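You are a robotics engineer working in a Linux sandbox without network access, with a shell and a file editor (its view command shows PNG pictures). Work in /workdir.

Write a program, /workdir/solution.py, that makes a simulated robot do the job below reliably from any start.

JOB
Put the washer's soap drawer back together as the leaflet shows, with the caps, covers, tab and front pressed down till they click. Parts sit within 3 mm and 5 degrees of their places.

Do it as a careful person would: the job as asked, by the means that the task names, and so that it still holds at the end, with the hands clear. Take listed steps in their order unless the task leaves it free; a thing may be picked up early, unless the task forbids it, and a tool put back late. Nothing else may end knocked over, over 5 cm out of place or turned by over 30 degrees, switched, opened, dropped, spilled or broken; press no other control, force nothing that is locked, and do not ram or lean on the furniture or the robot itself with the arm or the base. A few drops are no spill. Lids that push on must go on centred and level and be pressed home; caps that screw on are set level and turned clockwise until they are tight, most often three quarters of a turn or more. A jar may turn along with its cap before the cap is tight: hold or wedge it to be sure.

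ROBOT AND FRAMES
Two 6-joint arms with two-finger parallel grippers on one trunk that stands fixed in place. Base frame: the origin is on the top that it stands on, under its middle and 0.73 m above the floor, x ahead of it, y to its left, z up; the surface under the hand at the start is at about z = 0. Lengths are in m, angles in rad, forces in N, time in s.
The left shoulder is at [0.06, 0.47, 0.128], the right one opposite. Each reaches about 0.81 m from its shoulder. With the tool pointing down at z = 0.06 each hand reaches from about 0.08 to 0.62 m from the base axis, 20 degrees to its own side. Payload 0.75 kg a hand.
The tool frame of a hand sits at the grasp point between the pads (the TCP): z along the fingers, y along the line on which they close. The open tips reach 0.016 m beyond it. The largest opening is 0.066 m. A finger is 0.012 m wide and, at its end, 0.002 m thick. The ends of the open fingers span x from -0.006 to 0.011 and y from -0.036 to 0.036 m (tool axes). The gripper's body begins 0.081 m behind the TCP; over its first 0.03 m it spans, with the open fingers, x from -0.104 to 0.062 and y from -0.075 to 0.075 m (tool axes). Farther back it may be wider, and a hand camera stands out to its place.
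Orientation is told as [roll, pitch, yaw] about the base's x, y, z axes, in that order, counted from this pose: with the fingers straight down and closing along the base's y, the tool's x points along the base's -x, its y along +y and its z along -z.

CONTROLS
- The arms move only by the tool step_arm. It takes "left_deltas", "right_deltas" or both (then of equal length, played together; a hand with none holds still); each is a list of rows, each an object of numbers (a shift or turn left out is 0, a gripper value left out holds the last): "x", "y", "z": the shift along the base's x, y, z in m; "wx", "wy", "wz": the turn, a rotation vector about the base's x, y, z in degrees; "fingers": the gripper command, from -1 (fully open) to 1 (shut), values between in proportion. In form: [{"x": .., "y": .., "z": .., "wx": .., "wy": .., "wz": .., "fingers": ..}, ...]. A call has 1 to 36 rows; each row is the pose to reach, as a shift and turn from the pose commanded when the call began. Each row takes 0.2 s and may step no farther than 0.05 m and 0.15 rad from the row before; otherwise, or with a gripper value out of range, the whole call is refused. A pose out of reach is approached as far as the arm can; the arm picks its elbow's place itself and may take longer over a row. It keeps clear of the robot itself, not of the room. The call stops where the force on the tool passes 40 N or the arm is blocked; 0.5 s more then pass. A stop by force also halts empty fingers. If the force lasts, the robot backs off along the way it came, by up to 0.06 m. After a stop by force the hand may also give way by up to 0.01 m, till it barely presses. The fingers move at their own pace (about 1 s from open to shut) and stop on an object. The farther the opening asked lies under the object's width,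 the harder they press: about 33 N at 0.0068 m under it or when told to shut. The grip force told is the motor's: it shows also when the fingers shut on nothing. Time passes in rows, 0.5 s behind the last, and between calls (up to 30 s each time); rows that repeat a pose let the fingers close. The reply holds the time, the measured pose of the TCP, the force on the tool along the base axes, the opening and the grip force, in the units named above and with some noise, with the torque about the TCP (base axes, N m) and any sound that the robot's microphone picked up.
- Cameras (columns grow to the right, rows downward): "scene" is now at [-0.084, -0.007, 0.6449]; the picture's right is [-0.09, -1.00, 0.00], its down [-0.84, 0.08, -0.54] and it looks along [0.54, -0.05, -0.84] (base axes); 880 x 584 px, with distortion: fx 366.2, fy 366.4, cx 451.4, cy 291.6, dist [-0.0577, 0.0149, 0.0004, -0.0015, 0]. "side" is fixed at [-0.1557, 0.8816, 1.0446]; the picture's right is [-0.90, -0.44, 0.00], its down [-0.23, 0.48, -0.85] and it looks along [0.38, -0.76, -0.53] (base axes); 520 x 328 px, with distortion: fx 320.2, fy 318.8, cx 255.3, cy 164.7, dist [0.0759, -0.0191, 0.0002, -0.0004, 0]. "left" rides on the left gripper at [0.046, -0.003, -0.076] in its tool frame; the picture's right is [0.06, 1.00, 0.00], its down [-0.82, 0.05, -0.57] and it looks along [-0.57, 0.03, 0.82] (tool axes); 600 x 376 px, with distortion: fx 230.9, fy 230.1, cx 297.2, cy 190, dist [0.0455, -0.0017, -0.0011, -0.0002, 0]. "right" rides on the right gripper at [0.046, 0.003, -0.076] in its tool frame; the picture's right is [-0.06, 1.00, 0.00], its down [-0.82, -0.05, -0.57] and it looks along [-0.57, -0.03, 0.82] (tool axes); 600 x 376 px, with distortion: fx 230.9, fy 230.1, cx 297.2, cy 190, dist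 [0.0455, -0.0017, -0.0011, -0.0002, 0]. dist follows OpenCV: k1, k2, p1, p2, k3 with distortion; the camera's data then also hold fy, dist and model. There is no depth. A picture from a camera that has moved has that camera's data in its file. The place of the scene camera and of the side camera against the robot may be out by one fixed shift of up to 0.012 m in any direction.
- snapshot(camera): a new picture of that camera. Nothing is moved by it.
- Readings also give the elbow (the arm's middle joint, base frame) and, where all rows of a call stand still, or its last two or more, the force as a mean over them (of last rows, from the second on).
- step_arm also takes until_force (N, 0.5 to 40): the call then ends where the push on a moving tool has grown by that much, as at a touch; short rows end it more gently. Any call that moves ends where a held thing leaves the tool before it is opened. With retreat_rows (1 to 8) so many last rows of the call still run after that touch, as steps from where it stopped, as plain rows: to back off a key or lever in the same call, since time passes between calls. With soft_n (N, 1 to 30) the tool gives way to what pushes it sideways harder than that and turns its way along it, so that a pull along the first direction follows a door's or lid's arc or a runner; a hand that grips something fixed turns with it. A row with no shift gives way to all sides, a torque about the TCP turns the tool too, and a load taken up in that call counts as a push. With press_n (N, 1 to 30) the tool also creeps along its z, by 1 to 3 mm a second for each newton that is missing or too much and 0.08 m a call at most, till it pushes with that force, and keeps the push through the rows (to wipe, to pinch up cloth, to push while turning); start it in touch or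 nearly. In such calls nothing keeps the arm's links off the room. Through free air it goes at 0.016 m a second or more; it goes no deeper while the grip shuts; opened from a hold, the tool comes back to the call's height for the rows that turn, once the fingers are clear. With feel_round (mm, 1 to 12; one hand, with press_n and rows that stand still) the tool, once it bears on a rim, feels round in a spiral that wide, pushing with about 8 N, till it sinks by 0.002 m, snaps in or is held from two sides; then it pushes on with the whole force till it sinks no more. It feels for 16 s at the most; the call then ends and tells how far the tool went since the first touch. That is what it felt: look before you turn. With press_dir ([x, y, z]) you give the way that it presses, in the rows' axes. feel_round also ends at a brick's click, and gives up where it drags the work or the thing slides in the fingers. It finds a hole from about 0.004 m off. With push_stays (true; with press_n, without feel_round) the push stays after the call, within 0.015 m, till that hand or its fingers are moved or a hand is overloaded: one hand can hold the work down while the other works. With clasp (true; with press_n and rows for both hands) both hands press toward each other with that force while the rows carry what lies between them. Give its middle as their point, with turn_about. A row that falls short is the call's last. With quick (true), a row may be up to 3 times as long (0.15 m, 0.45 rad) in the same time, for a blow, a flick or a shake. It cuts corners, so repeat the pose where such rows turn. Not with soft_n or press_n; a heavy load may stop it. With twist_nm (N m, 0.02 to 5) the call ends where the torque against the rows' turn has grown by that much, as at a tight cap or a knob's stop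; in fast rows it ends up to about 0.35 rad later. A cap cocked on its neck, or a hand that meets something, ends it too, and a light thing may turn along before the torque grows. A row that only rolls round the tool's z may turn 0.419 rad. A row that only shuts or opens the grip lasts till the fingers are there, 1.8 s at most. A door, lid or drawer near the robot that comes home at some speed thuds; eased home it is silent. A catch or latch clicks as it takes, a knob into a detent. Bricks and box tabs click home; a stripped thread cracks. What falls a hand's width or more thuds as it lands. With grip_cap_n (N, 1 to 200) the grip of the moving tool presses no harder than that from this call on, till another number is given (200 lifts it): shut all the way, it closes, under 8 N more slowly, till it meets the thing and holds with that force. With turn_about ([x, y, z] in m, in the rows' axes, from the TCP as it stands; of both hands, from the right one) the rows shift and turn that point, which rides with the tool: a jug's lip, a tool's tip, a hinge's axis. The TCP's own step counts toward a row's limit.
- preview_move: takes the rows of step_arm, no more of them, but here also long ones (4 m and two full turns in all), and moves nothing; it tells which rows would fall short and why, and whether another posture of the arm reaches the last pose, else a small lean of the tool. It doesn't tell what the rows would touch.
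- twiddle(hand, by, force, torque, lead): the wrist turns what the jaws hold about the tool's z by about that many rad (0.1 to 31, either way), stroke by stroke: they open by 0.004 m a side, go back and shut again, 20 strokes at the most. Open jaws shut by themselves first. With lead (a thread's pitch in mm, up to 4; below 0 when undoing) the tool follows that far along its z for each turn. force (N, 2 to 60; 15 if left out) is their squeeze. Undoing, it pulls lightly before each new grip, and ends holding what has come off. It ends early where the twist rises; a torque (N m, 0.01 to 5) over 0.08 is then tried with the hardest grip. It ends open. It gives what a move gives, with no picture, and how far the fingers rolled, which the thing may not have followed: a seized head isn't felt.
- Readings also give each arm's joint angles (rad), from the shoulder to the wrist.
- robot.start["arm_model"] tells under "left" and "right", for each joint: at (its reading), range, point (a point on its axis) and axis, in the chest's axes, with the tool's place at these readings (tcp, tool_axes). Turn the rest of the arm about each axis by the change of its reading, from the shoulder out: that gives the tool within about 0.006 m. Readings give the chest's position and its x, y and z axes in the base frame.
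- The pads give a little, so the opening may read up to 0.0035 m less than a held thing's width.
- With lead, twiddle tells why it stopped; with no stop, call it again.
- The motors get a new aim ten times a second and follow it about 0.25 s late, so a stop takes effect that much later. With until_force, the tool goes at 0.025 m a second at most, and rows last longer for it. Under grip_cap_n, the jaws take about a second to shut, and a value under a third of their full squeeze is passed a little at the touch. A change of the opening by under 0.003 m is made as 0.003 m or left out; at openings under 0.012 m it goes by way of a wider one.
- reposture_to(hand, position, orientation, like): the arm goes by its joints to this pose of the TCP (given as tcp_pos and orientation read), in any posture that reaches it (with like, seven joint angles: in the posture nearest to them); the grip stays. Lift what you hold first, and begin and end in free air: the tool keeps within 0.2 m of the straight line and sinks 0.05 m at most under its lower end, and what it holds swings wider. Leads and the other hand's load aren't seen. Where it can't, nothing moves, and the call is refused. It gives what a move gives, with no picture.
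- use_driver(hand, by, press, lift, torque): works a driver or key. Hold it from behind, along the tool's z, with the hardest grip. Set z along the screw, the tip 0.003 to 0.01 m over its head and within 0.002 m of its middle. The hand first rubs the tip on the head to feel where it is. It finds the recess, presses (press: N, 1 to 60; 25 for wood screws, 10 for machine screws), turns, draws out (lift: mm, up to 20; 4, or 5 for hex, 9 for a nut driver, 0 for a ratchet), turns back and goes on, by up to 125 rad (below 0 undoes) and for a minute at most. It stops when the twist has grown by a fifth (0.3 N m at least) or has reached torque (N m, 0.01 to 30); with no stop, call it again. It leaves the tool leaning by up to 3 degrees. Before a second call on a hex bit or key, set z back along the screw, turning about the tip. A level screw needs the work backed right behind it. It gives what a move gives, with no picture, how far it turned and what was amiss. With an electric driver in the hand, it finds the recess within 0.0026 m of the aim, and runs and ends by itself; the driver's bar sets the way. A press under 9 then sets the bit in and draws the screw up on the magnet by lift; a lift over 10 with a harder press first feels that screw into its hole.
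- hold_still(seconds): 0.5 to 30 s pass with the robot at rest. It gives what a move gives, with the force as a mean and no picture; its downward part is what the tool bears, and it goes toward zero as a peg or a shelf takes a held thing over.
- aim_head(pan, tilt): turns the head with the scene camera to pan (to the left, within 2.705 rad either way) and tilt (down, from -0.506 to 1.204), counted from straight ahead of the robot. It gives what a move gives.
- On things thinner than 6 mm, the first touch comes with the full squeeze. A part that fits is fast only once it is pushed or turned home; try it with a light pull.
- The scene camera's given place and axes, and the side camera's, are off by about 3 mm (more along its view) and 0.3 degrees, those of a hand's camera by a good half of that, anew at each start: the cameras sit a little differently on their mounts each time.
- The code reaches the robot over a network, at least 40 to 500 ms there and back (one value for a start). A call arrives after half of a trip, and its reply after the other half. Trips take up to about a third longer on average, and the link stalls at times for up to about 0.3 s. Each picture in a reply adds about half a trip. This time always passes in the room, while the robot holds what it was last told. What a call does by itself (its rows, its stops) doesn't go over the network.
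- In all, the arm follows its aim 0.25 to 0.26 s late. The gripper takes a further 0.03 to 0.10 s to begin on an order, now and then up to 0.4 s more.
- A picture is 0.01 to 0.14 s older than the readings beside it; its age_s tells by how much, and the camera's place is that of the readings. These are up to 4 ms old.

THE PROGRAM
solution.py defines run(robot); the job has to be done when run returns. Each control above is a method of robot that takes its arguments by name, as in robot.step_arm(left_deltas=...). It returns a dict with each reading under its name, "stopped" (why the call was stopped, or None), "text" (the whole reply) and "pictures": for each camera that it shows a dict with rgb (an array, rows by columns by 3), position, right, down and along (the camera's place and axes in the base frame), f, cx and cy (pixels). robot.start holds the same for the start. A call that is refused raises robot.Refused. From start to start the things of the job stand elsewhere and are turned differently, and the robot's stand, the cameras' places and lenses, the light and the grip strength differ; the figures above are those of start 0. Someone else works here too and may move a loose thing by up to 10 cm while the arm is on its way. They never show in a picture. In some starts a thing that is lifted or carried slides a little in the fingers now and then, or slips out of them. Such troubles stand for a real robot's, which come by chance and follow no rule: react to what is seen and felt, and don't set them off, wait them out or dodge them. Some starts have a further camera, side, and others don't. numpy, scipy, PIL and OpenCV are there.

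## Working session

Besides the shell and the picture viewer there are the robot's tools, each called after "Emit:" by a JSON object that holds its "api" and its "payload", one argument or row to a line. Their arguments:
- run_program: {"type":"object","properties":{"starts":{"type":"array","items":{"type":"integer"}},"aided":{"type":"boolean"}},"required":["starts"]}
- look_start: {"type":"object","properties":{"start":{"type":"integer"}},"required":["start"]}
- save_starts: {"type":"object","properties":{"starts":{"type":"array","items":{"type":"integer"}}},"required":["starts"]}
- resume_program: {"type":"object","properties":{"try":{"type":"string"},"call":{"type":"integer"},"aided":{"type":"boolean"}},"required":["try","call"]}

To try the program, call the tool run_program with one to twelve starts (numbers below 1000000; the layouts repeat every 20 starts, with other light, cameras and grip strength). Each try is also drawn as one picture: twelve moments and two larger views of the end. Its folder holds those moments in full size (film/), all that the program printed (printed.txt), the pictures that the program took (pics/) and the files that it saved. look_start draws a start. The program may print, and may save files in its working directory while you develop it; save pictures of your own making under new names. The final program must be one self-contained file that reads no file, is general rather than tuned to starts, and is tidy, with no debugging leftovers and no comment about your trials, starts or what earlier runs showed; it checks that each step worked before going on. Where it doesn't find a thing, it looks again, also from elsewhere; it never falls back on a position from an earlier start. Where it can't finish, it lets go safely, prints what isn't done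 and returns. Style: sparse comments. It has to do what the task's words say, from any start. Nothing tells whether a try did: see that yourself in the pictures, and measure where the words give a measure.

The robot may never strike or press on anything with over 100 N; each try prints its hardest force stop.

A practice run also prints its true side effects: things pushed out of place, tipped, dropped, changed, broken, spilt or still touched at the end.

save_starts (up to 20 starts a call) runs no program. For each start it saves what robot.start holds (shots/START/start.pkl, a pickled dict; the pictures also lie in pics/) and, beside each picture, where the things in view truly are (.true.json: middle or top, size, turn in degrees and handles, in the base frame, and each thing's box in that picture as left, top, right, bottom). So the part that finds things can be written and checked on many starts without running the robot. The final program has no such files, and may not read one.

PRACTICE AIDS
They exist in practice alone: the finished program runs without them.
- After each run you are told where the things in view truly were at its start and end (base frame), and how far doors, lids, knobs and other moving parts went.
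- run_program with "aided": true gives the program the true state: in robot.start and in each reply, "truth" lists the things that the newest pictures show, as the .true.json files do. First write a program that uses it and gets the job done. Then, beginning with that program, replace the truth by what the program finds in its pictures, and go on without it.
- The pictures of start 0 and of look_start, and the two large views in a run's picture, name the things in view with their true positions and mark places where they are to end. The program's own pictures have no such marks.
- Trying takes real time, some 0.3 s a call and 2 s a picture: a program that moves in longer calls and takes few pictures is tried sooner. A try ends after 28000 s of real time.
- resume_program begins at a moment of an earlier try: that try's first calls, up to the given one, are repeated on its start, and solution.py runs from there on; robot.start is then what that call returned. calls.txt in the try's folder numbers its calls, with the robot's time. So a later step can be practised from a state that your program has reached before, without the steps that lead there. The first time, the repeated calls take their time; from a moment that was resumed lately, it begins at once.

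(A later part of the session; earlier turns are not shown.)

```bash
cd /workdir; awk -F'[][ ]' '$2>=296 && $2<=362' runs/014_start20/debug.txt | cut -c1-210
```

```text
[296 609s]   track right tub FAIL 0/0.00/0 0/0.00/0  [375.7 -65.9  28.8] err [-3.3  0.1 -0.2]
[296 609s]   track right right gate ok 123/0.78/18 123/0.78/18  at [ 343.  -379.6   44.9] up 1.00 yaw 0 err [-3.   0.4  0.9]
[296 609s]   find ok right right gate 123/0.76/5/1.0 123/0.76/4/1.0 122/0.71/3/1.0 122/0.71/3/1.0 cpu 65
[296 609s] PLAN right gate right seat  cost 0 pick yaw 90 lean 3; goal yaw 90 lean 0 cpu 65
[297 615s]     move right 18 miss [0.6 0.2 1.9] 1.6deg F [ 1.5 -0.3 -1.8] w 66.1 tcp [ 338.1 -376.8  138.2]
[298 615s]   track right right gate ok 96/0.87/21 96/0.85/21  at [ 344.2 -379.5   43.3] up 1.00 yaw 0 err [-1.8  0.5 -0.7]
[298 615s] PICK right gate
[299 617s]     move right 4 miss [-0.7  1.1  0.8] 1.3deg F [0.4 0.4 1.5] w 23.4 tcp [ 340.2 -375.8  104.6]
[300 620s]     settle right 1 miss [-1.1 -0.2 -0.4] 0.4deg F [ 0.  -1.7  1.5] w 23.4 tcp [ 339.9 -377.1  103.3]
[301 620s]   track right right gate ok 110/0.94/19 110/0.94/20  at [ 344.1 -379.5   43.4] up 1.00 yaw 0 err [-1.9  0.5 -0.6]
[302 622s]     slide right [  1.7   1.  -23.5] F [1.  0.  1.8] w 23.4 tcp [ 342.3 -376.    79.8]
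[302 622s]     settle right 0 miss [ 0.   1.  -0.1] 0.4deg F [1.  0.  1.8] w 23.4 tcp [ 342.3 -376.    79.8]
[303 623s]     fingers right 0 -> 10.9
[304 626s]     slide right [ 0.  0. 40.] F [-0.4 -0.8 -2.7] w 10.9 at [ 340.  -381.2   73.6] up 1.00 yaw -0
[305 626s]   track right right gate ok 86/0.84/13 85/0.88/13  at [ 340.7 -381.6   74.4] up 1.00 yaw -0 err [-2.3  0.4  0.4]
[305 626s] PLAN right gate right seat held cost 0 pick yaw 90 lean 2; goal yaw 90 lean 0 cpu 65
[305 626s] INSERT right gate
[306 630s]     move right 16 miss [-4.6  6.  -6.8] 1.5deg F [4.7 3.5 0.3] w 10.9 seat [-6.5  5.8 59.3] [-0.1  1.5  0.2]
[307 635s]     move left 18 miss [-5.5 -2.5 -5.2] 0.9deg F [-0.5  3.5 -0.9] w 66.1 tcp [345.  -63.9 144.1]
[308 635s]   track left tub ok 740/0.83/173 745/0.84/175  [376.  -65.8  28.8] err [-3.   0.2 -0.2]
[308 635s]   track left right gate ok 115/0.96/21 115/0.96/22  seat [-6.7  4.6 59.7] [-0.6  1.5  0.1] err [-1.4  0.7  0.6]
[309 635s]   track right tub ok 330/0.79/67 330/0.79/68  [376.5 -65.7  28.8] err [-2.5  0.3 -0.2]
[309 635s]   track right right gate FAIL 85/0.54/7 87/0.62/8  seat [-6.9  3.5 60. ] [-0.7  1.6  0.2] err [-1.3 -0.3  0.9]
[314 648s]     settle right 5 miss [ 0.4 -0.1  1.5] 0.5deg F [2.8 2.4 1.2] w 10.9 seat [ 0.4 -0.1 62.5] [ 0.2 -0.3 -0.3]
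[315 648s]   track left tub ok 756/0.83/176 755/0.84/177  [376.5 -65.5  28.8] err [-2.5  0.5 -0.2]
[315 648s]   track left right gate ok 115/0.95/20 114/0.96/20  seat [ 0.5 -0.2 62.5] [ 0.3 -0.3 -0.4] err [-2.2  0.6  0.4]
[316 648s]   track right tub ok 316/0.65/50 316/0.63/51  [376.5 -65.6  28.8] err [-2.5  0.4 -0.2]
[316 648s]   track right right gate FAIL 85/0.58/7 87/0.67/8  seat [ 1.  -1.3 62.7] [ 0.  -0.3 -0.4] err [-1.6 -0.5  0.6]
[323 666s]     settle right 7 miss [-0.9  0.4 -2.7] 0.4deg F [2.9 2.  0.9] w 10.9 seat [-0.9  0.4 54.3] [-0.3  0.1  0. ]
[324 668s]     slide right [-0. -0. -5.] F [2.6 2.5 1.8] w 10.9 seat [-0.3  0.1 49.7] [-0.3  0.1  0. ]
[325 669s]     slide right [ -0.  -0. -10.] F [1.2 1.8 1.3] w 10.9 seat [-0.2 -0.1 40.5] [-0.3 -0.1  0.1]
[326 671s]     slide right [ -0.  -0. -10.] F [0.8 1.7 1.2] w 10.9 seat [-0.   0.  32.8] [-0.2 -0.2  0.1]
[327 672s]     slide right [ -0.  -0. -10.] F [1.2 0.7 0.6] w 10.9 seat [-0.2  0.1 22.6] [-0.  -0.2  0.2]
[328 674s]     slide right [ -0.  -0. -10.] F [1.5 2.7 0.7] w 10.9 seat [-0.6 -0.3 13.6] [ 0.  -0.3  0.1]
[329 676s]     slide right [ -0.  -0. -10.] F [-0.4 -0.3  1.5] w 10.9 seat [0.1 0.2 6.4] [ 0.1 -0.4  0. ]
[330 677s]     slide right [-0. -0. -5.] F [1.  1.  8.8] w 10.9 seat [0.5 0.1 4. ] [ 0.1 -0.4  0. ]
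[330 677s] TROUBLE the right gate did not go in
[331 679s]     slide right [ 0.   0.  77.1] F [-3.1 -3.1 -1.1] w 10.9 seat [-0.4 -1.5 68.5] [-0.7  0.4  0.2]
[332 679s]   track right right gate FAIL 84/0.50/6 84/0.55/6  seat [ 0.3 -2.6 69. ] [-0.9  0.5  0.2] err [-1.9 -0.2  3.9]
[332 679s]   track right right gate FAIL 84/0.55/6 85/0.58/6  seat [ 0.3 -2.6 69. ] [-0.9  0.5  0.2] err [-1.9 -0.2  3.9]
[332 679s]   track right right gate FAIL 85/0.56/7 87/0.62/7  seat [ 0.3 -2.6 69. ] [-0.9  0.5  0.2] err [-1.9 -0.2  3.9]
[332 679s] PUT_AWAY right gate
[332 679s] SET_DOWN right gate
[333 685s]     move left 18 miss [ 0.6 -0.7  6.4] 0.6deg F [-3.  -0.2 -1.3] w 66.1 tcp [330.6 469.3 196.4]
[334 689s]     move right 18 miss [-0.6 -1.4 -3.8] 0.5deg F [-0.1 -0.4  1.1] w 10.9 at [169.1 -16.3  62.7] up 1.00 yaw -0
[335 689s]   track right right gate FAIL 86/0.67/9 85/0.68/9  at [170.2 -17.8  61.9] up 1.00 yaw -0 err [-1.8 -1.8  2.9]
[335 689s]   track right right gate FAIL 85/0.66/8 85/0.68/9  at [170.2 -17.8  61.9] up 1.00 yaw -0 err [-1.8 -1.8  2.9]
[335 689s]   track right right gate FAIL 85/0.68/9 85/0.68/9  at [170.2 -17.8  61.9] up 1.00 yaw -0 err [-1.8 -1.8  2.9]
[336 691s]     move right 3 miss [ 1.  -1.1 -2.9] 0.3deg F [-0.2  0.   1.4] w 10.9 at [170.9 -16.2  43.6] up 1.00 yaw -0
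[337 693s]     slide right [-0. -0. -5.] F [ 0.7 -1.8  6. ] w 10.9 at [171.  -16.3  40.1] up 1.00 yaw 0
[338 694s]     slide right [0.  0.  2.7] F [ 0.5 -0.6  1.3] w 10.9 tcp [171.2 -13.3  74.4]
[339 695s]     fingers right 23 -> 22.7
[340 697s]     slide right [ 0.3  0.8 45. ] F [ 0.3  0.2 -1.4] w 22.7 tcp [169.4 -16.3 104.3]
[340 697s] OVERVIEW
[341 702s]     move right 20 miss [ 0.7 -2.9  0.7] 0.5deg F [-2.3 -0.1 -1.6] w 22.7 tcp [ 330.7 -472.9  190.7]
[342 702s]   track scene tub ok 1392/0.81/313 1392/0.81/314  [376.4 -65.8  28.8] err [-1.6  2.2 -0.2]
[342 702s]   track scene leaflet ok 154/0.99/45 154/0.99/45  [592.5 -20.6 133.6] 
[342 702s]   track scene left gate ok 141/0.43/11 141/0.88/21 JUMP at [ 393.6 -388.    38.5] up 1.00 yaw -1 err [ 5.6 -6.  -5.5]
[342 702s]   track scene release tab ok 81/0.65/13 81/0.96/18 JUMP at [ 286.6 -387.3   18.1] up 1.00 yaw 0 err [ 3.6 -7.3 -5.9]
[342 702s]   track scene short cap ok 52/1.00/17 52/1.00/17  at [289.8 132.6  23.2] up 1.00 yaw 23 err [-1.2  1.6 -2.8]
[342 702s]   track scene liquid cup ok 261/0.93/69 261/0.93/70  at [ 327.8 -268.3   40.1] up 1.00 yaw 1 err [ 5.8 -2.3 -4.9]
[342 702s]   track scene front panel ok 338/0.69/70 334/0.73/71  at [ 464.9 -370.9   36.6] up 0.67 yaw -180 err [-74.1   4.1  23.6]
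[342 702s]   track scene right gate ok 123/0.93/23 123/0.93/23  at [170.  -15.9  40.9] up 1.00 yaw 0 err [-4.   0.1  4.9]
[342 702s]   find ok scene right gate 144/0.97/19/1.0 123/0.95/18/1.0 123/0.94/18/1.0 124/0.92/16/1.0 cpu 68
[342 702s] INSPECT right gate
[343 708s]     move right 19 miss [-4.9 -2.5 -5.7] 1.7deg F [-0.6 -2.3  0.4] w 66.1 tcp [157.5 -21.5 113.1]
[344 708s]   track right tub ok 1222/0.66/200 1222/0.66/200  [376.7 -66.   28.8] err [-1.3  2.  -0.2]
[344 708s]   track right right gate ok 124/0.93/20 124/0.94/20  at [171.7 -15.2  37.8] up 1.00 yaw 0 err [-2.3  0.8  1.8]
[344 708s]   find ok right right gate 124/0.93/15/1.0 124/0.93/14/1.0 124/0.93/14/1.0 124/0.92/14/1.0 cpu 69
[344 708s] PLAN right gate right seat  cost 0 pick yaw 90 lean 1; goal yaw 90 lean 0 cpu 69
[345 714s]     move right 17 miss [-1.4 -0.2 -2.8] 0.6deg F [-0.2 -2.5 -0.2] w 66.1 tcp [171.3 -13.1 126.5]
[346 714s]   track right right gate ok 115/0.77/16 115/0.76/16  at [172.5 -15.2  36.2] up 1.00 yaw 1 err [-1.5  0.8  0.2]
[346 714s] PICK right gate
[347 716s]     move right 3 miss [-0.5 -0.3 -1. ] 0.4deg F [0.4 0.9 0.9] w 24.5 tcp [173.  -13.1  95.7]
[347 716s]     settle right 0 miss [-0.6 -0.2 -1. ] 0.4deg F [0.4 0.9 0.9] w 24.5 tcp [173.  -13.1  95.7]
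[348 716s]   track right right gate FAIL 94/0.66/15 94/0.64/15  at [172.5 -15.2  36.2] up 1.00 yaw 1 err [-1.5  0.8  0.2]
[348 716s] TROUBLE the right gate is gone
[349 718s]     fingers right 30 -> 30.4
[350 720s]     slide right [ 1.  0. 50.] F [-0.4 -0.3 -1.5] w 30.4 tcp [172.8 -16.6 127.7]
[350 720s] OVERVIEW
[351 725s]     move right 18 miss [-0.1 -2.1  3.3] 0.3deg F [-1.5  0.3 -1.6] w 30.4 tcp [ 329.9 -472.1  193.3]
[352 725s]   track scene tub ok 1392/0.80/312 1392/0.80/313  [376.7 -66.   28.8] err [-1.3  2.  -0.2]
[352 725s]   track scene leaflet ok 154/0.99/45 154/0.99/45  [592.8 -20.  133.6] 
[352 725s]   track scene left gate ok 141/0.86/21 141/0.88/21  at [ 394.5 -387.8   38.4] up 1.00 yaw -1 err [ 6.5 -5.8 -5.6]
[352 725s]   track scene release tab ok 81/0.97/18 81/0.97/18  at [ 287.4 -387.2   18.1] up 1.00 yaw 0 err [ 4.4 -7.2 -5.9]
[352 725s]   track scene short cap ok 52/1.00/17 52/1.00/17  at [289.9 132.7  23.2] up 1.00 yaw 23 err [-1.1  1.7 -2.8]
[352 725s]   track scene liquid cup ok 261/0.92/69 261/0.92/70  at [ 328.2 -268.2   40.4] up 1.00 yaw 1 err [ 6.2 -2.2 -4.6]
[352 725s]   track scene front panel ok 338/0.70/70 334/0.70/71  at [ 465.1 -370.3   37.2] up 0.67 yaw -180 err [-73.9   4.7  24.2]
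[352 725s]   track scene right gate ok 123/0.94/24 123/0.93/24  at [172.  -16.1  36.6] up 1.00 yaw -0 err [-2.  -0.1  0.6]
[352 725s]   find ok scene right gate 123/0.94/18/1.0 123/0.94/18/1.0 144/0.96/18/1.0 123/0.94/18/1.0 cpu 70
[352 725s] INSPECT right gate
[353 730s]     move right 19 miss [-4.1 -1.1 -2.4] 1.8deg F [ 0.1 -1.   0.1] w 66.1 tcp [160.3 -20.2 112.1]
[354 730s]   track right tub ok 1220/0.66/200 1222/0.65/201  [376.8 -66.1  28.8] err [-1.2  1.9 -0.2]
[354 730s]   track right right gate ok 124/0.81/19 124/0.82/19  at [171.9 -15.3  37.6] up 1.00 yaw 0 err [-2.1  0.7  1.6]
[354 730s]   find ok right right gate 124/0.87/10/1.0 124/0.85/10/1.0 124/0.86/10/1.0 124/0.86/10/1.0 cpu 71
[354 730s] PLAN right gate right seat  cost 0 pick yaw 0 lean 1; goal yaw -0 lean 0 cpu 71
[355 733s]     move right 2 miss [-0.8 -2.  -1.5] 1.5deg F [-1.5 -3.1 -0.6] w 66.1 tcp [174.6 -17.3 129.5]
[356 733s]   track right right gate FAIL 124/0.62/15 124/0.61/15  at [171.9 -15.3  37.6] up 1.00 yaw -180 err [-2.1  0.7  1.6]
[356 733s] TROUBLE the right gate is not where it was seen
[356 733s] OVERVIEW
[357 738s]     move right 16 miss [-0.8  0.6  3. ] 0.5deg F [-2.4  0.  -0.5] w 66.1 tcp [ 329.2 -469.4  193. ]
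[358 738s]   track scene tub ok 1392/0.80/312 1392/0.80/314  [376.7 -66.2  28.8] err [-1.3  1.8 -0.2]
[358 738s]   track scene leaflet ok 154/0.99/45 154/0.99/45  [592.9 -19.7 133.6] 
[358 738s]   track scene left gate ok 141/0.91/21 141/0.90/21  at [ 394.9 -387.9   38.3] up 1.00 yaw -1 err [ 6.9 -5.9 -5.7]
[358 738s]   track scene release tab ok 81/0.97/18 81/0.97/18  at [ 287.7 -387.2   18.1] up 1.00 yaw 0 err [ 4.7 -7.2 -5.9]
[358 738s]   track scene short cap ok 52/1.00/17 52/1.00/17  at [289.9 132.8  23.2] up 1.00 yaw 23 err [-1.1  1.8 -2.8]
[358 738s]   track scene liquid cup ok 261/0.92/70 261/0.94/71  at [ 328.2 -268.    40.5] up 1.00 yaw 1 err [ 6.2 -2.  -4.5]
[358 738s]   track scene front panel ok 338/0.69/70 334/0.71/71  at [ 465.  -370.    37.6] up 0.67 yaw -180 err [-74.    5.   24.6]
[358 738s]   track scene right gate ok 123/0.95/24 123/0.95/24  at [171.6 -16.1  38.1] up 1.00 yaw -180 err [-2.4 -0.1  2.1]
[358 738s]   find ok scene right gate 123/0.94/18/1.0 123/0.94/18/1.0 144/0.96/18/1.0 123/0.94/18/1.0 cpu 72
[358 738s] INSPECT right gate
[359 744s]     move right 19 miss [-1.  -0.7 -3.8] 1.8deg F [-0.1 -1.5  0.7] w 66.1 tcp [163.  -19.8 112.3]
[360 744s]   track right tub ok 1220/0.65/200 1220/0.65/200  [376.8 -66.2  28.8] err [-1.2  1.8 -0.2]
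[360 744s]   track right right gate ok 124/0.84/19 124/0.84/19  at [171.9 -15.2  37.7] up 1.00 yaw -180 err [-2.1  0.8  1.7]
[360 744s]   find ok right right gate 124/0.88/11/1.0 124/0.89/11/1.0 124/0.88/11/1.0 124/0.88/10/1.0 cpu 73
[360 744s] PLAN right gate right seat  cost 0 pick yaw 0 lean 1; goal yaw -0 lean 0 cpu 73
[361 747s]     move right 2 miss [ 1.7 -0.9 -1.3] 1.3deg F [-1.4 -3.5 -1.6] w 66.1 tcp [177.1 -16.1 129.9]
[362 747s]   track right right gate FAIL 124/0.59/14 124/0.60/14  at [171.9 -15.2  37.7] up 1.00 yaw -180 err [-2.1  0.8  1.7]
[362 747s] TROUBLE the right gate is not where it was seen
[362 747s] OVERVIEW
```

```bash
cd /workdir/dev; cat ov.py; python3 ov.py 014_start20 "right gate" 305 309 316 335 346 348 356 362
```

```text
# ov.py RUN_startS thing call[-] ... ('-' = no dots) -> v/ov.png
exec(open('/workdir/dev/lib.py').read())
Th=things(); ims=[]; labs=[]
for a in sys.argv[1:]:
    if 'start' in a: R=Run(a); continue
    if not a[0].isdigit(): name=[n for n in Th if a in n][0]; continue
    v=R.view(int(a.rstrip('-'))); items=[(Th[name].shape,v.places[name])]
    ims.append(overlay(v,items,dots=not a.endswith('-'),others=[(Th[n].shape,T) for n,T in v.places.items() if n!=name],size=400,margin=0.2)); labs.append(a)
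sheet(ims,min(4,len(ims)),'ov.png',labs)
```

View /workdir/v/ov.png

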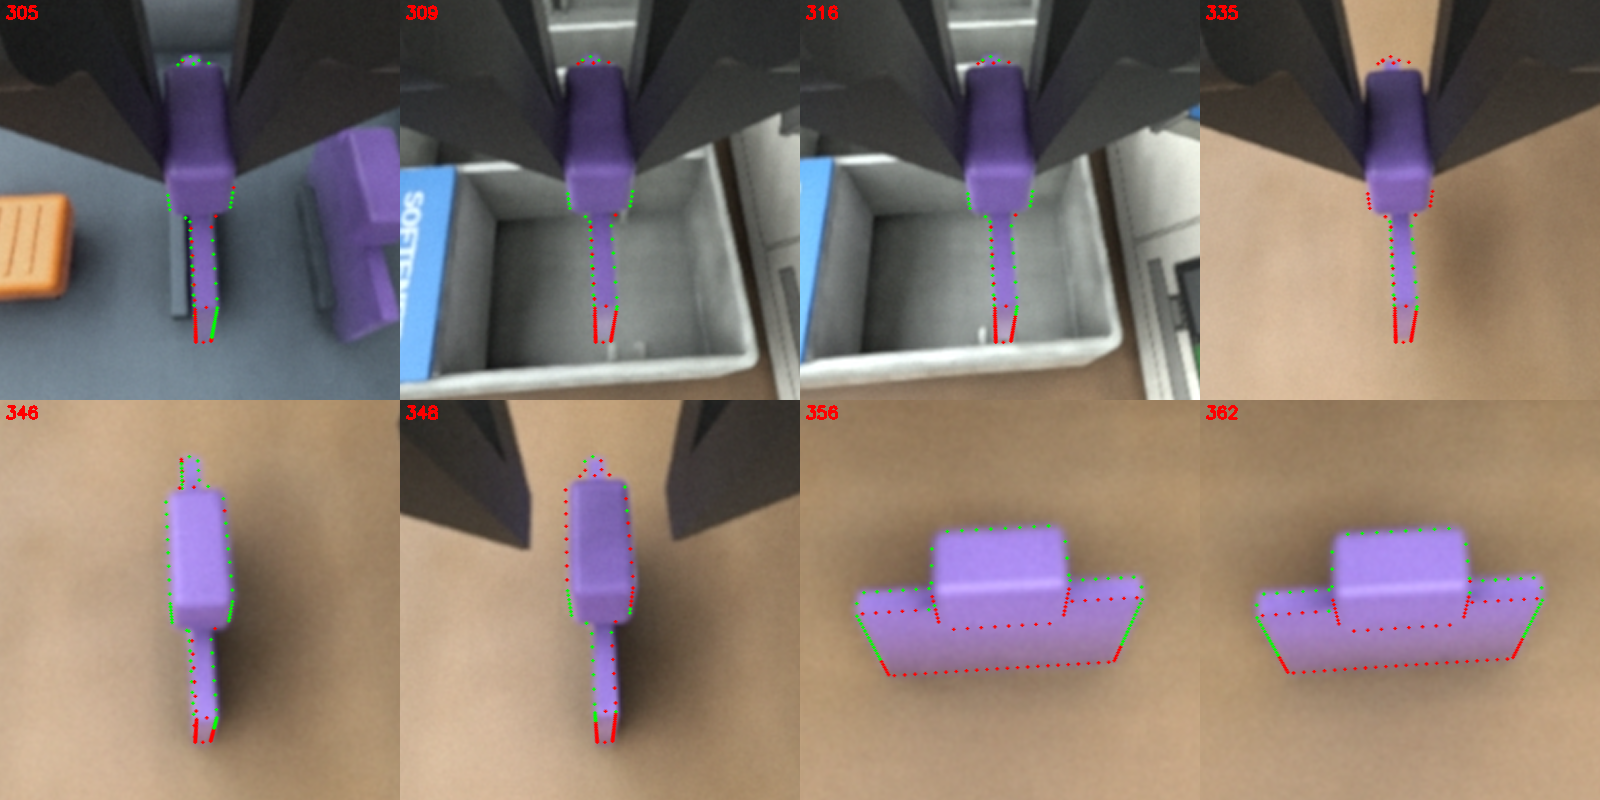

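```bash
cd /workdir; f(){ echo "== $1"; awk -F'[][ ]' -v a=$2 -v b=$3 '$2>=a && $2<=b' runs/$1/debug.txt | grep -v "tub ok" | cut -c1-190; }; f 014_start20 522 556; f 014_start25 398 408; f 014_start31 412 424
```

```text
== 014_start20
[525 1092s]     settle right 4 miss [ 0.8 -0.   1.3] 0.1deg F [ 2.5  1.2 -0.1] w 26.9 seat [ 0.8 -0.  22.3] [ 0.1 -0.   0. ]
[526 1092s]   track left release tab ok 62/0.75/13 61/0.80/13  seat [ 0.7  0.1 22.5] [ 0.1 -0.   0. ] err [-1.3  1.6  0.4]
[527 1092s]   track right release tab ok 41/0.83/8 41/0.93/8  seat [ 0.5 -0.3 22.8] [ 0.1  0.1 -0.1] err [-1.5  1.3  0.7]
[534 1109s]     settle right 7 miss [-0.1  0.   2.2] 0.3deg F [2.  1.8 0.7] w 26.9 seat [-0.1  0.  19.2] [ 0.2 -0.1 -0.1]
[535 1111s]     slide right [-0. -0. -5.] F [1.  2.5 0.7] w 26.9 seat [-0.   0.1 14.8] [ 0.3 -0.2 -0.1]
[536 1112s]     slide right [ -0.  -0. -10.] F [0.4 0.1 7.4] w 26.9 seat [ 0.3  0.5 10.4] [ 0.5 -0.4  0.1]
[536 1112s] TROUBLE the release tab did not go in
[537 1114s]     slide right [ 0.   0.  33.9] F [-1.7 -3.1 -2. ] w 26.9 seat [-0.6 -1.4 32.6] [-0.3  0.1 -0.3]
[538 1114s]   track right release tab FAIL 41/0.66/7 41/0.71/8  seat [-0.8 -1.4 32.7] [-0.3  0.3 -0.2] err [-1.8  1.3  0.6]
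[538 1114s]   track right release tab ok 41/0.68/7 41/0.71/8  seat [-0.4 -1.4 32.1] [-0.2 -0.1 -0.3] err [-1.4  1.3  0. ]
[538 1114s] PLAN release tab right seat held cost 9 pick yaw -0 lean 9; goal yaw -0 lean 9 cpu 107
[538 1114s] INSERT release tab
[539 1116s]     move right 2 miss [ -0.8   0.5 -14.1] 0.6deg F [-1.4 -2.2  0.7] w 26.9 seat [-1.1  0.3 15. ] [-0.4  0.4  0. ]
[540 1117s]     move left 2 miss [ -3.2  -2.6 -10.6] 1.8deg F [ 3.6 -3.7  0.4] w 66.1 tcp [444.9  53.7 135.6]
[541 1117s]   track left release tab ok 57/0.80/11 55/0.81/11  seat [-1.7  0.3 15.7] [-0.4  0.8  0. ] err [-1.4  0.9  0.6]
[542 1117s]   track right release tab ok 41/0.98/9 41/1.00/9  seat [-2.1 -0.1 15.4] [-0.5  1.4  0. ] err [-1.8  0.5  0.3]
[544 1123s]     settle right 2 miss [-0.6  0.7  0.7] 0.2deg F [2.6 2.7 0.1] w 26.9 seat [-0.7  0.7 21.7] [-0.1 -0.2 -0.1]
[545 1123s]   track left release tab FAIL 60/0.68/11 62/0.65/11  seat [-0.7  0.7 21.7] [-0.1 -0.2 -0.1] err [-1.7  1.2  0.6]
[546 1123s]   track right release tab ok 41/0.83/8 41/0.85/8  seat [-0.9  0.6 21.4] [-0.1 -0.1 -0.1] err [-1.9  1.1  0.3]
[547 1127s]     settle right 1 miss [-0.  -0.3  0.4] 0.3deg F [2.7 3.3 0.4] w 26.9 seat [-0.  -0.3 17.4] [-0.1 -0.2 -0.2]
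[548 1128s]     slide right [-0. -0. -5.] F [2.5 2.9 0.7] w 26.9 seat [ 0.2 -0.1 13.4] [ 0.1 -0.3 -0. ]
[549 1130s]     slide right [ -0.  -0. -10.] F [2.2 2.  1.4] w 26.9 seat [-0.2 -0.3  5.7] [ 0.2 -0.4  0.1]
[550 1131s]     slide right [-0. -0. -5.] F [0.2 0.6 1.2] w 26.9 seat [-0.3 -0.3  4. ] [ 0.4 -0.5  0.2]
[551 1132s]     slide right [-0. -0. -5.] F [0.6 1.4 5.6] w 26.9 seat [0.1 0.3 1.4] [ 0.5 -0.6  0.2]
[552 1134s]     slide right [-0. -0. -5.] F [-1.9 -0.1  9.4] w 26.9 seat [0.6 0.7 1.2] [ 0.8 -0.8  0.1]
[555 1138s]   ROBOT ['heard: snap']
[556 1139s]     press right 4 [array([ 0.5,  1. , 16.3]), array([-1.7, -0.1, 16.7])] F [-1.6 -1.8  6.3] w 26.9 seat [ 1.2  1.1 -0. ] [ 0.9 -1.1  0. ]
== 014_start25
[399 743s]     settle right 3 miss [-0.7 -0.5 -1.4] 0.4deg F [1.4 2.  0.5] w 27.0 seat [-0.7 -0.5 19.6] [-0.3  0.2 -0.1]
[400 743s]   track left release tab FAIL 62/0.58/10 61/0.75/11  seat [-0.7 -0.4 19.6] [-0.3  0.2 -0.1] err [-0.9 -1.7 -0.4]
[401 743s]   track right release tab ok 42/0.98/11 43/0.95/11  seat [-0.5 -0.3 19.8] [-0.3  0.4 -0.2] err [-0.6 -1.4 -0.2]
[403 748s]     settle right 2 miss [-0.3  0.2  0.9] 0.3deg F [2.5 3.  1.1] w 27.0 seat [-0.3  0.2 17.9] [ 0.3 -0.1 -0. ]
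[404 749s]     slide right [-0. -0. -5.] F [2.1 2.2 0.3] w 27.0 seat [ 0.2  0.2 13.9] [ 0.5 -0.2  0. ]
[405 750s]     slide right [ -0.  -0. -10.] F [0.9 2.1 5.9] w 27.0 seat [0.1 0.3 9.2] [ 0.7 -0.3 -0.1]
[406 752s]     slide right [-0. -0. -5.] F [-0.4 -0.3 10.9] w 27.0 seat [0.2 0.5 9.2] [ 1.1 -0.6  0.1]
[406 752s] TROUBLE the release tab did not go in
[407 753s]     slide right [ 0.   0.  35.1] F [-1.5 -1.5 -0.9] w 27.0 seat [-1.7 -2.3 28.6] [-0.2  0.3 -0. ]
[408 753s]   track right release tab ok 42/0.98/11 43/1.00/11  seat [-1.5 -2.3 28.6] [-0.2  0.6 -0. ] err [-1.5 -1.4 -0.4]
[408 753s] PLAN release tab right seat held cost 1 pick yaw 0 lean 1; goal yaw 0 lean 1 cpu 58
[408 753s] INSERT release tab
== 014_start31
[412 859s]     settle right 5 miss [-0.7  0.1 -1.9] 0.4deg F [3.  3.6 0.1] w 26.9 seat [-0.7  0.1 19.1] [-0.2  0.3  0.2]
[413 859s]   track left release tab ok 62/0.75/12 61/0.92/13  seat [-0.6  0.1 19.4] [-0.2  0.3  0.2] err [-1.5  3.8 -0.5]
[414 859s]   track right release tab ok 42/1.00/11 42/1.00/11  seat [ 0.   0.2 19.5] [-0.2  0.4  0.1] err [-0.9  3.9 -0.5]
[418 870s]     settle right 4 miss [-0.1 -0.2  1. ] 0.2deg F [ 3.1  3.2 -0.2] w 26.9 seat [-0.1 -0.2 18. ] [ 0.1  0.1 -0.1]
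[419 871s]     slide right [-0. -0. -5.] F [2.6 2.4 0.2] w 26.9 seat [ 0.7  0.3 15.1] [ 0.3 -0.1 -0. ]
[420 873s]     slide right [ -0.  -0. -10.] F [1.1 3.7 6.3] w 26.9 seat [0.3 0.3 9.7] [ 0.6 -0.2  0. ]
[421 874s]     slide right [-0. -0. -5.] F [-0.5 -0.8  6.8] w 26.9 seat [0.4 0.3 9.7] [ 0.7 -0.5  0.2]
[422 876s]     slide right [-0. -0. -5.] F [-0.8 -0.2 11.3] w 26.9 seat [0.9 0.7 9.7] [ 1.  -0.7  0.2]
[422 876s] TROUBLE the release tab did not go in
[423 878s]     slide right [ 0.   0.  34.5] F [-2.5 -3.3 -1.8] w 26.9 seat [-1.3 -2.5 26.8] [-0.1  0.2 -0.1]
[424 878s]   track right release tab ok 42/1.00/12 42/1.00/12  seat [-0.9 -2.5 26.7] [-0.2  0.2 -0.1] err [-0.8  3.2 -0.2]
[424 878s] PLAN release tab right seat held cost 8 pick yaw -0 lean 8; goal yaw -0 lean 8 cpu 56
[424 878s] INSERT release tab
```

```bash
cd /workdir; f(){ echo "== $1"; awk -F'[][ ]' -v a=$2 -v b=$3 '$2>=a && $2<=b' runs/$1/debug.txt | grep -v "tub ok" | cut -c1-190; }; f 014_start21 64 79; f 014_start26 66 90; f 014_start23 62 90;  f 014_start29 66 94
```

```text
== 014_start21
[64 151s]     slide right [ -0.  -0. -10.] F [0.7 0.5 1.7] w 17.3 seat [ 0.6  0.1 12.8] [ 0.2 -0.1  0.3]
[65 153s]     slide right [ -0.  -0. -10.] F [-1.   0.7  3.8] w 17.3 seat [0.5 0.1 3.2] [0.1 0.  0.4]
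[66 154s]     slide right [-0. -0. -5.] F [-1.9 -0.7 10. ] w 17.3 seat [0.7 0.9 2.1] [ 0.4 -0.2  0.4]
[67 156s]     slide right [-0. -0. -5.] F [-2.2 -1.1 14.2] w 17.3 seat [1.5 1.6 1.7] [ 0.8 -0.4  0.5]
[73 164s]   ROBOT ['heard: snap']
[74 166s]     press right 7 [array([-2.2, -1.5, 29.8]), array([-2.3, -1.4, 32.4])] F [-2.8 -4.1 11.1] w 17.0 seat [1.4 1.4 0.5] [ 0.4 -1.1  0.8]
[75 167s]   ROBOT ['heard: pop']
[75 167s]     slide right [0.  0.  6.1] F [-2.  -2.   3.9] w 17.0 tcp [349.4 -61.5  46.4]
[76 169s]     fingers right 29 -> 27.9
[77 171s]   ROBOT ['heard: snap']
[77 171s]     slide right [-0.6 -0.  45. ] F [ 0.4 -1.1 -2.3] w 29.2 tcp [346.6 -67.8  72.4]
[77 171s] CONFIRM bleach cap
[77 171s] HOME bleach cap
[77 171s] OVERVIEW
[78 175s]     move left 17 miss [1.9 1.6 3.6] 0.3deg F [-2.  -0.9 -2.6] w 66.0 tcp [331.9 471.6 193.6]
[79 180s]     move right 17 miss [-0.5  0.7  2.3] 0.5deg F [ 0.2  0.1 -1. ] w 29.2 tcp [ 329.5 -469.3  192.3]
== 014_start26
[66 136s]     slide right [ -0.  -0. -10.] F [0.2 1.  2. ] w 17.4 seat [ 0.  -0.6 22.8] [-0.1 -0.  -0.3]
[67 137s]     slide right [ -0.  -0. -10.] F [-0.4  0.6 -0.3] w 17.4 seat [ 0.3 -0.4 12.5] [-0.2  0.  -0.3]
[68 138s]     slide right [ -0.  -0. -10.] F [0.4 0.6 1.7] w 17.4 seat [ 0.3 -0.1  2.9] [-0.2  0.1 -0.2]
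[69 140s]     slide right [-0. -0. -5.] F [-1.7 -0.7  8.9] w 17.4 seat [0.4 0.5 1.2] [ 0.  -0.  -0.3]
[74 145s]   ROBOT ['heard: snap']
[75 146s]   ROBOT ['heard: pop']
[75 146s]     press right 6 [array([-1.4, -0.3, 24.2]), array([-1.6, -0.1, 24.4])] F [-1.1 -0.8  7.5] w 17.4 seat [ 0.1 -0.1  0.1] [ 0.1 -0.5  0. ]
[76 148s]     slide right [0.  0.  3.7] F [-1.   0.7  3.6] w 17.4 tcp [344.8 -61.1  45.4]
[77 150s]     fingers right 29 -> 29.1
[78 151s]     slide right [-0.  -0.2 45. ] F [ 0.1  0.4 -2. ] w 29.3 tcp [342.4 -65.6  72.7]
[78 151s] PRESS bleach cap
[79 153s]     move right 4 miss [-0.5 -0.8 -4.1] 0.6deg F [ 1.6  4.8 -1.1] w 0.0 tcp [344.2 -62.4  79.6]
[85 166s]     settle right 6 miss [ 0.6 -0.1  0.3] 0.3deg F [-0.4  1.5  0.7] w 0.0 tcp [345.3 -61.8  69. ]
[86 167s]     slide right [-0. -0. -5.] F [0.1 1.2 0.9] w 0.0 tcp [345.6 -61.1  65.2]
[87 168s]     slide right [-0. -0. -5.] F [-1.1 -1.5  9.5] w 0.0 tcp [345.7 -61.1  64.3]
[89 170s]   ROBOT ['heard: snap']
[90 172s]     press right 3 [array([-0.7, -0.1, 13.4]), array([-0.2, -0.4, 15.9])] F [-1.4 -0.5  8.5] w 0.0 tcp [345.7 -62.   63.1]
== 014_start23
[62 153s]     settle right 6 miss [-0.1  0.1  1. ] 0.4deg F [-0.1 -0.2  0.9] w 17.9 seat [-0.1  0.1 39. ] [-0.2  0.2 -0.2]
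[63 154s]     slide right [-0. -0. -5.] F [ 0.2 -0.1  1. ] w 17.9 seat [ 0.7  0.7 35.4] [ 0.1 -0.  -0.2]
[64 156s]     slide right [ -0.  -0. -10.] F [ 0.2 -0.6  1. ] w 17.9 seat [ 0.4  0.1 26. ] [ 0.1 -0.  -0.1]
[65 157s]     slide right [ -0.  -0. -10.] F [-0.3  0.2  1. ] w 17.9 seat [ 1.1  0.6 16.2] [ 0.  0. -0.]
[66 159s]     slide right [ -0.  -0. -10.] F [0.7 0.1 1.5] w 17.9 seat [ 0.7 -0.1  4.9] [-0.  -0.   0.1]
[67 161s]     slide right [-0. -0. -5.] F [-1.8 -0.3  6. ] w 17.9 seat [0.8 0.1 3.2] [ 0.1 -0.1  0.1]
[68 162s]     slide right [-0. -0. -5.] F [-2.2 -2.1 13. ] w 17.9 seat [0.8 0.6 2.6] [ 0.4 -0.2  0.1]
[76 174s]   ROBOT ['stopped in row 3 (right hand): the force on the tool passed its limit at 40 N (the readings are from after the stop); the commanded pose is now the measured one']
[76 174s]     press right 8 [array([-3.9, -3.5, 27.3]), array([-4.5, -3.2, 32.3])] F [ 0.2 -0.2  4.9] w 17.3 seat [0.4 0.1 0.9] [ 0.1 -0.7  1. ]
[77 176s]     slide right [0.  0.  1.9] F [1.  1.2 1.2] w 17.3 tcp [346.8 -65.6  44.3]
[78 177s]     fingers right 29 -> 29.1
[79 179s]     slide right [ 0.   0.6 45. ] F [ 1.2  0.5 -2.1] w 29.3 tcp [345.1 -65.5  80.1]
[79 179s] PRESS bleach cap
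[80 181s]     move right 2 miss [ 0.6  2.7 -2.4] 0.7deg F [ 2.5  3.9 -0.3] w 0.0 tcp [348.2 -61.9  81.1]
[84 191s]     settle right 4 miss [-0.1  0.2  0.6] 0.4deg F [-0.2 -0.6  0.3] w 0.0 tcp [347.3 -64.4  69.1]
[85 192s]     slide right [-0. -0. -5.] F [0.1 0.3 4.8] w 0.0 tcp [347.3 -64.5  65. ]
[86 194s]     slide right [-0. -0. -5.] F [-1.3  0.3 13.3] w 0.0 tcp [347.5 -64.   64.9]
[89 198s]   ROBOT ['heard: snap']
[90 199s]     press right 4 [array([-1.4, -0.4, 18.6]), array([-0.2, -1.3, 21.1])] F [-1.1 -1.8  7.3] w 0.0 tcp [347.6 -64.7  63.9]
== 014_start29
[66 139s]     slide right [-0. -0. -5.] F [0.9 1.2 0.3] w 18.5 seat [-0.  -0.  32.6] [-0.   0.1 -0.1]
[67 141s]     slide right [ -0.  -0. -10.] F [ 1.5  1.8 -0.1] w 18.5 seat [ 0.1 -0.  26.6] [ 0.4 -0.2 -0.1]
[68 142s]     slide right [ -0.  -0. -10.] F [-0.2  1.   0.8] w 18.5 seat [ 0.3  0.1 18.3] [ 0.6 -0.3 -0. ]
[69 144s]     slide right [ -0.  -0. -10.] F [-0.1 -0.3  1.3] w 18.5 seat [0.3 0.3 8.1] [ 0.6 -0.3 -0. ]
[70 145s]     slide right [-0. -0. -5.] F [-0.9  0.6  1. ] w 18.5 seat [0.6 0.4 4. ] [ 0.6 -0.1 -0.1]
[71 146s]     slide right [-0. -0. -5.] F [-1.7 -0.7  8.9] w 18.2 seat [0.8 0.8 2.9] [ 0.7 -0.4  0. ]
[72 147s]     slide right [-0. -0. -5.] F [-2.5 -1.  14. ] w 18.2 seat [1.9 2.1 2. ] [ 1.2 -0.6  0. ]
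[79 155s]     press right 7 [array([-4.1, -1.9, 28.5]), array([-5. , -4. , 33.3])] F [-3.3 -1.1  9.1] w 18.2 seat [1.8 2.3 1.3] [ 1.1 -1.1  0.2]
[80 156s]     slide right [0.  0.  4.7] F [-1.1 -0.2  4.6] w 18.2 tcp [351.6 -58.2  46.5]
[81 157s]     fingers right 30 -> 29.7
[82 159s]     slide right [-0.1 -0.3 45. ] F [ 0.9  1.4 -0.6] w 30.4 tcp [347.9 -62.8  71.7]
[82 159s] PRESS bleach cap
[83 161s]     move right 4 miss [-1.   0.1 -4.2] 0.7deg F [ 3.   3.1 -0.4] w 0.0 tcp [349.2 -60.1  79.4]
[88 172s]     settle right 5 miss [ 0.1 -0.1  0.7] 0.2deg F [-0.7 -0.5  0.7] w 0.0 tcp [350.3 -60.2  69.3]
[89 173s]     slide right [-0. -0. -5.] F [-0.2  0.2  4.7] w 0.0 tcp [350.8 -59.7  65.1]
[90 174s]     slide right [-0. -0. -5.] F [-0.8 -2.3 12.4] w 0.0 tcp [351.  -59.5  65. ]
[93 177s]   ROBOT ['heard: snap']
[94 179s]     press right 4 [array([-2.3, -2. , 17. ]), array([ 0.4, -0.4, 20.6])] F [-2.7 -1.   7. ] w 0.0 tcp [350.9 -60.1  64.2]
```

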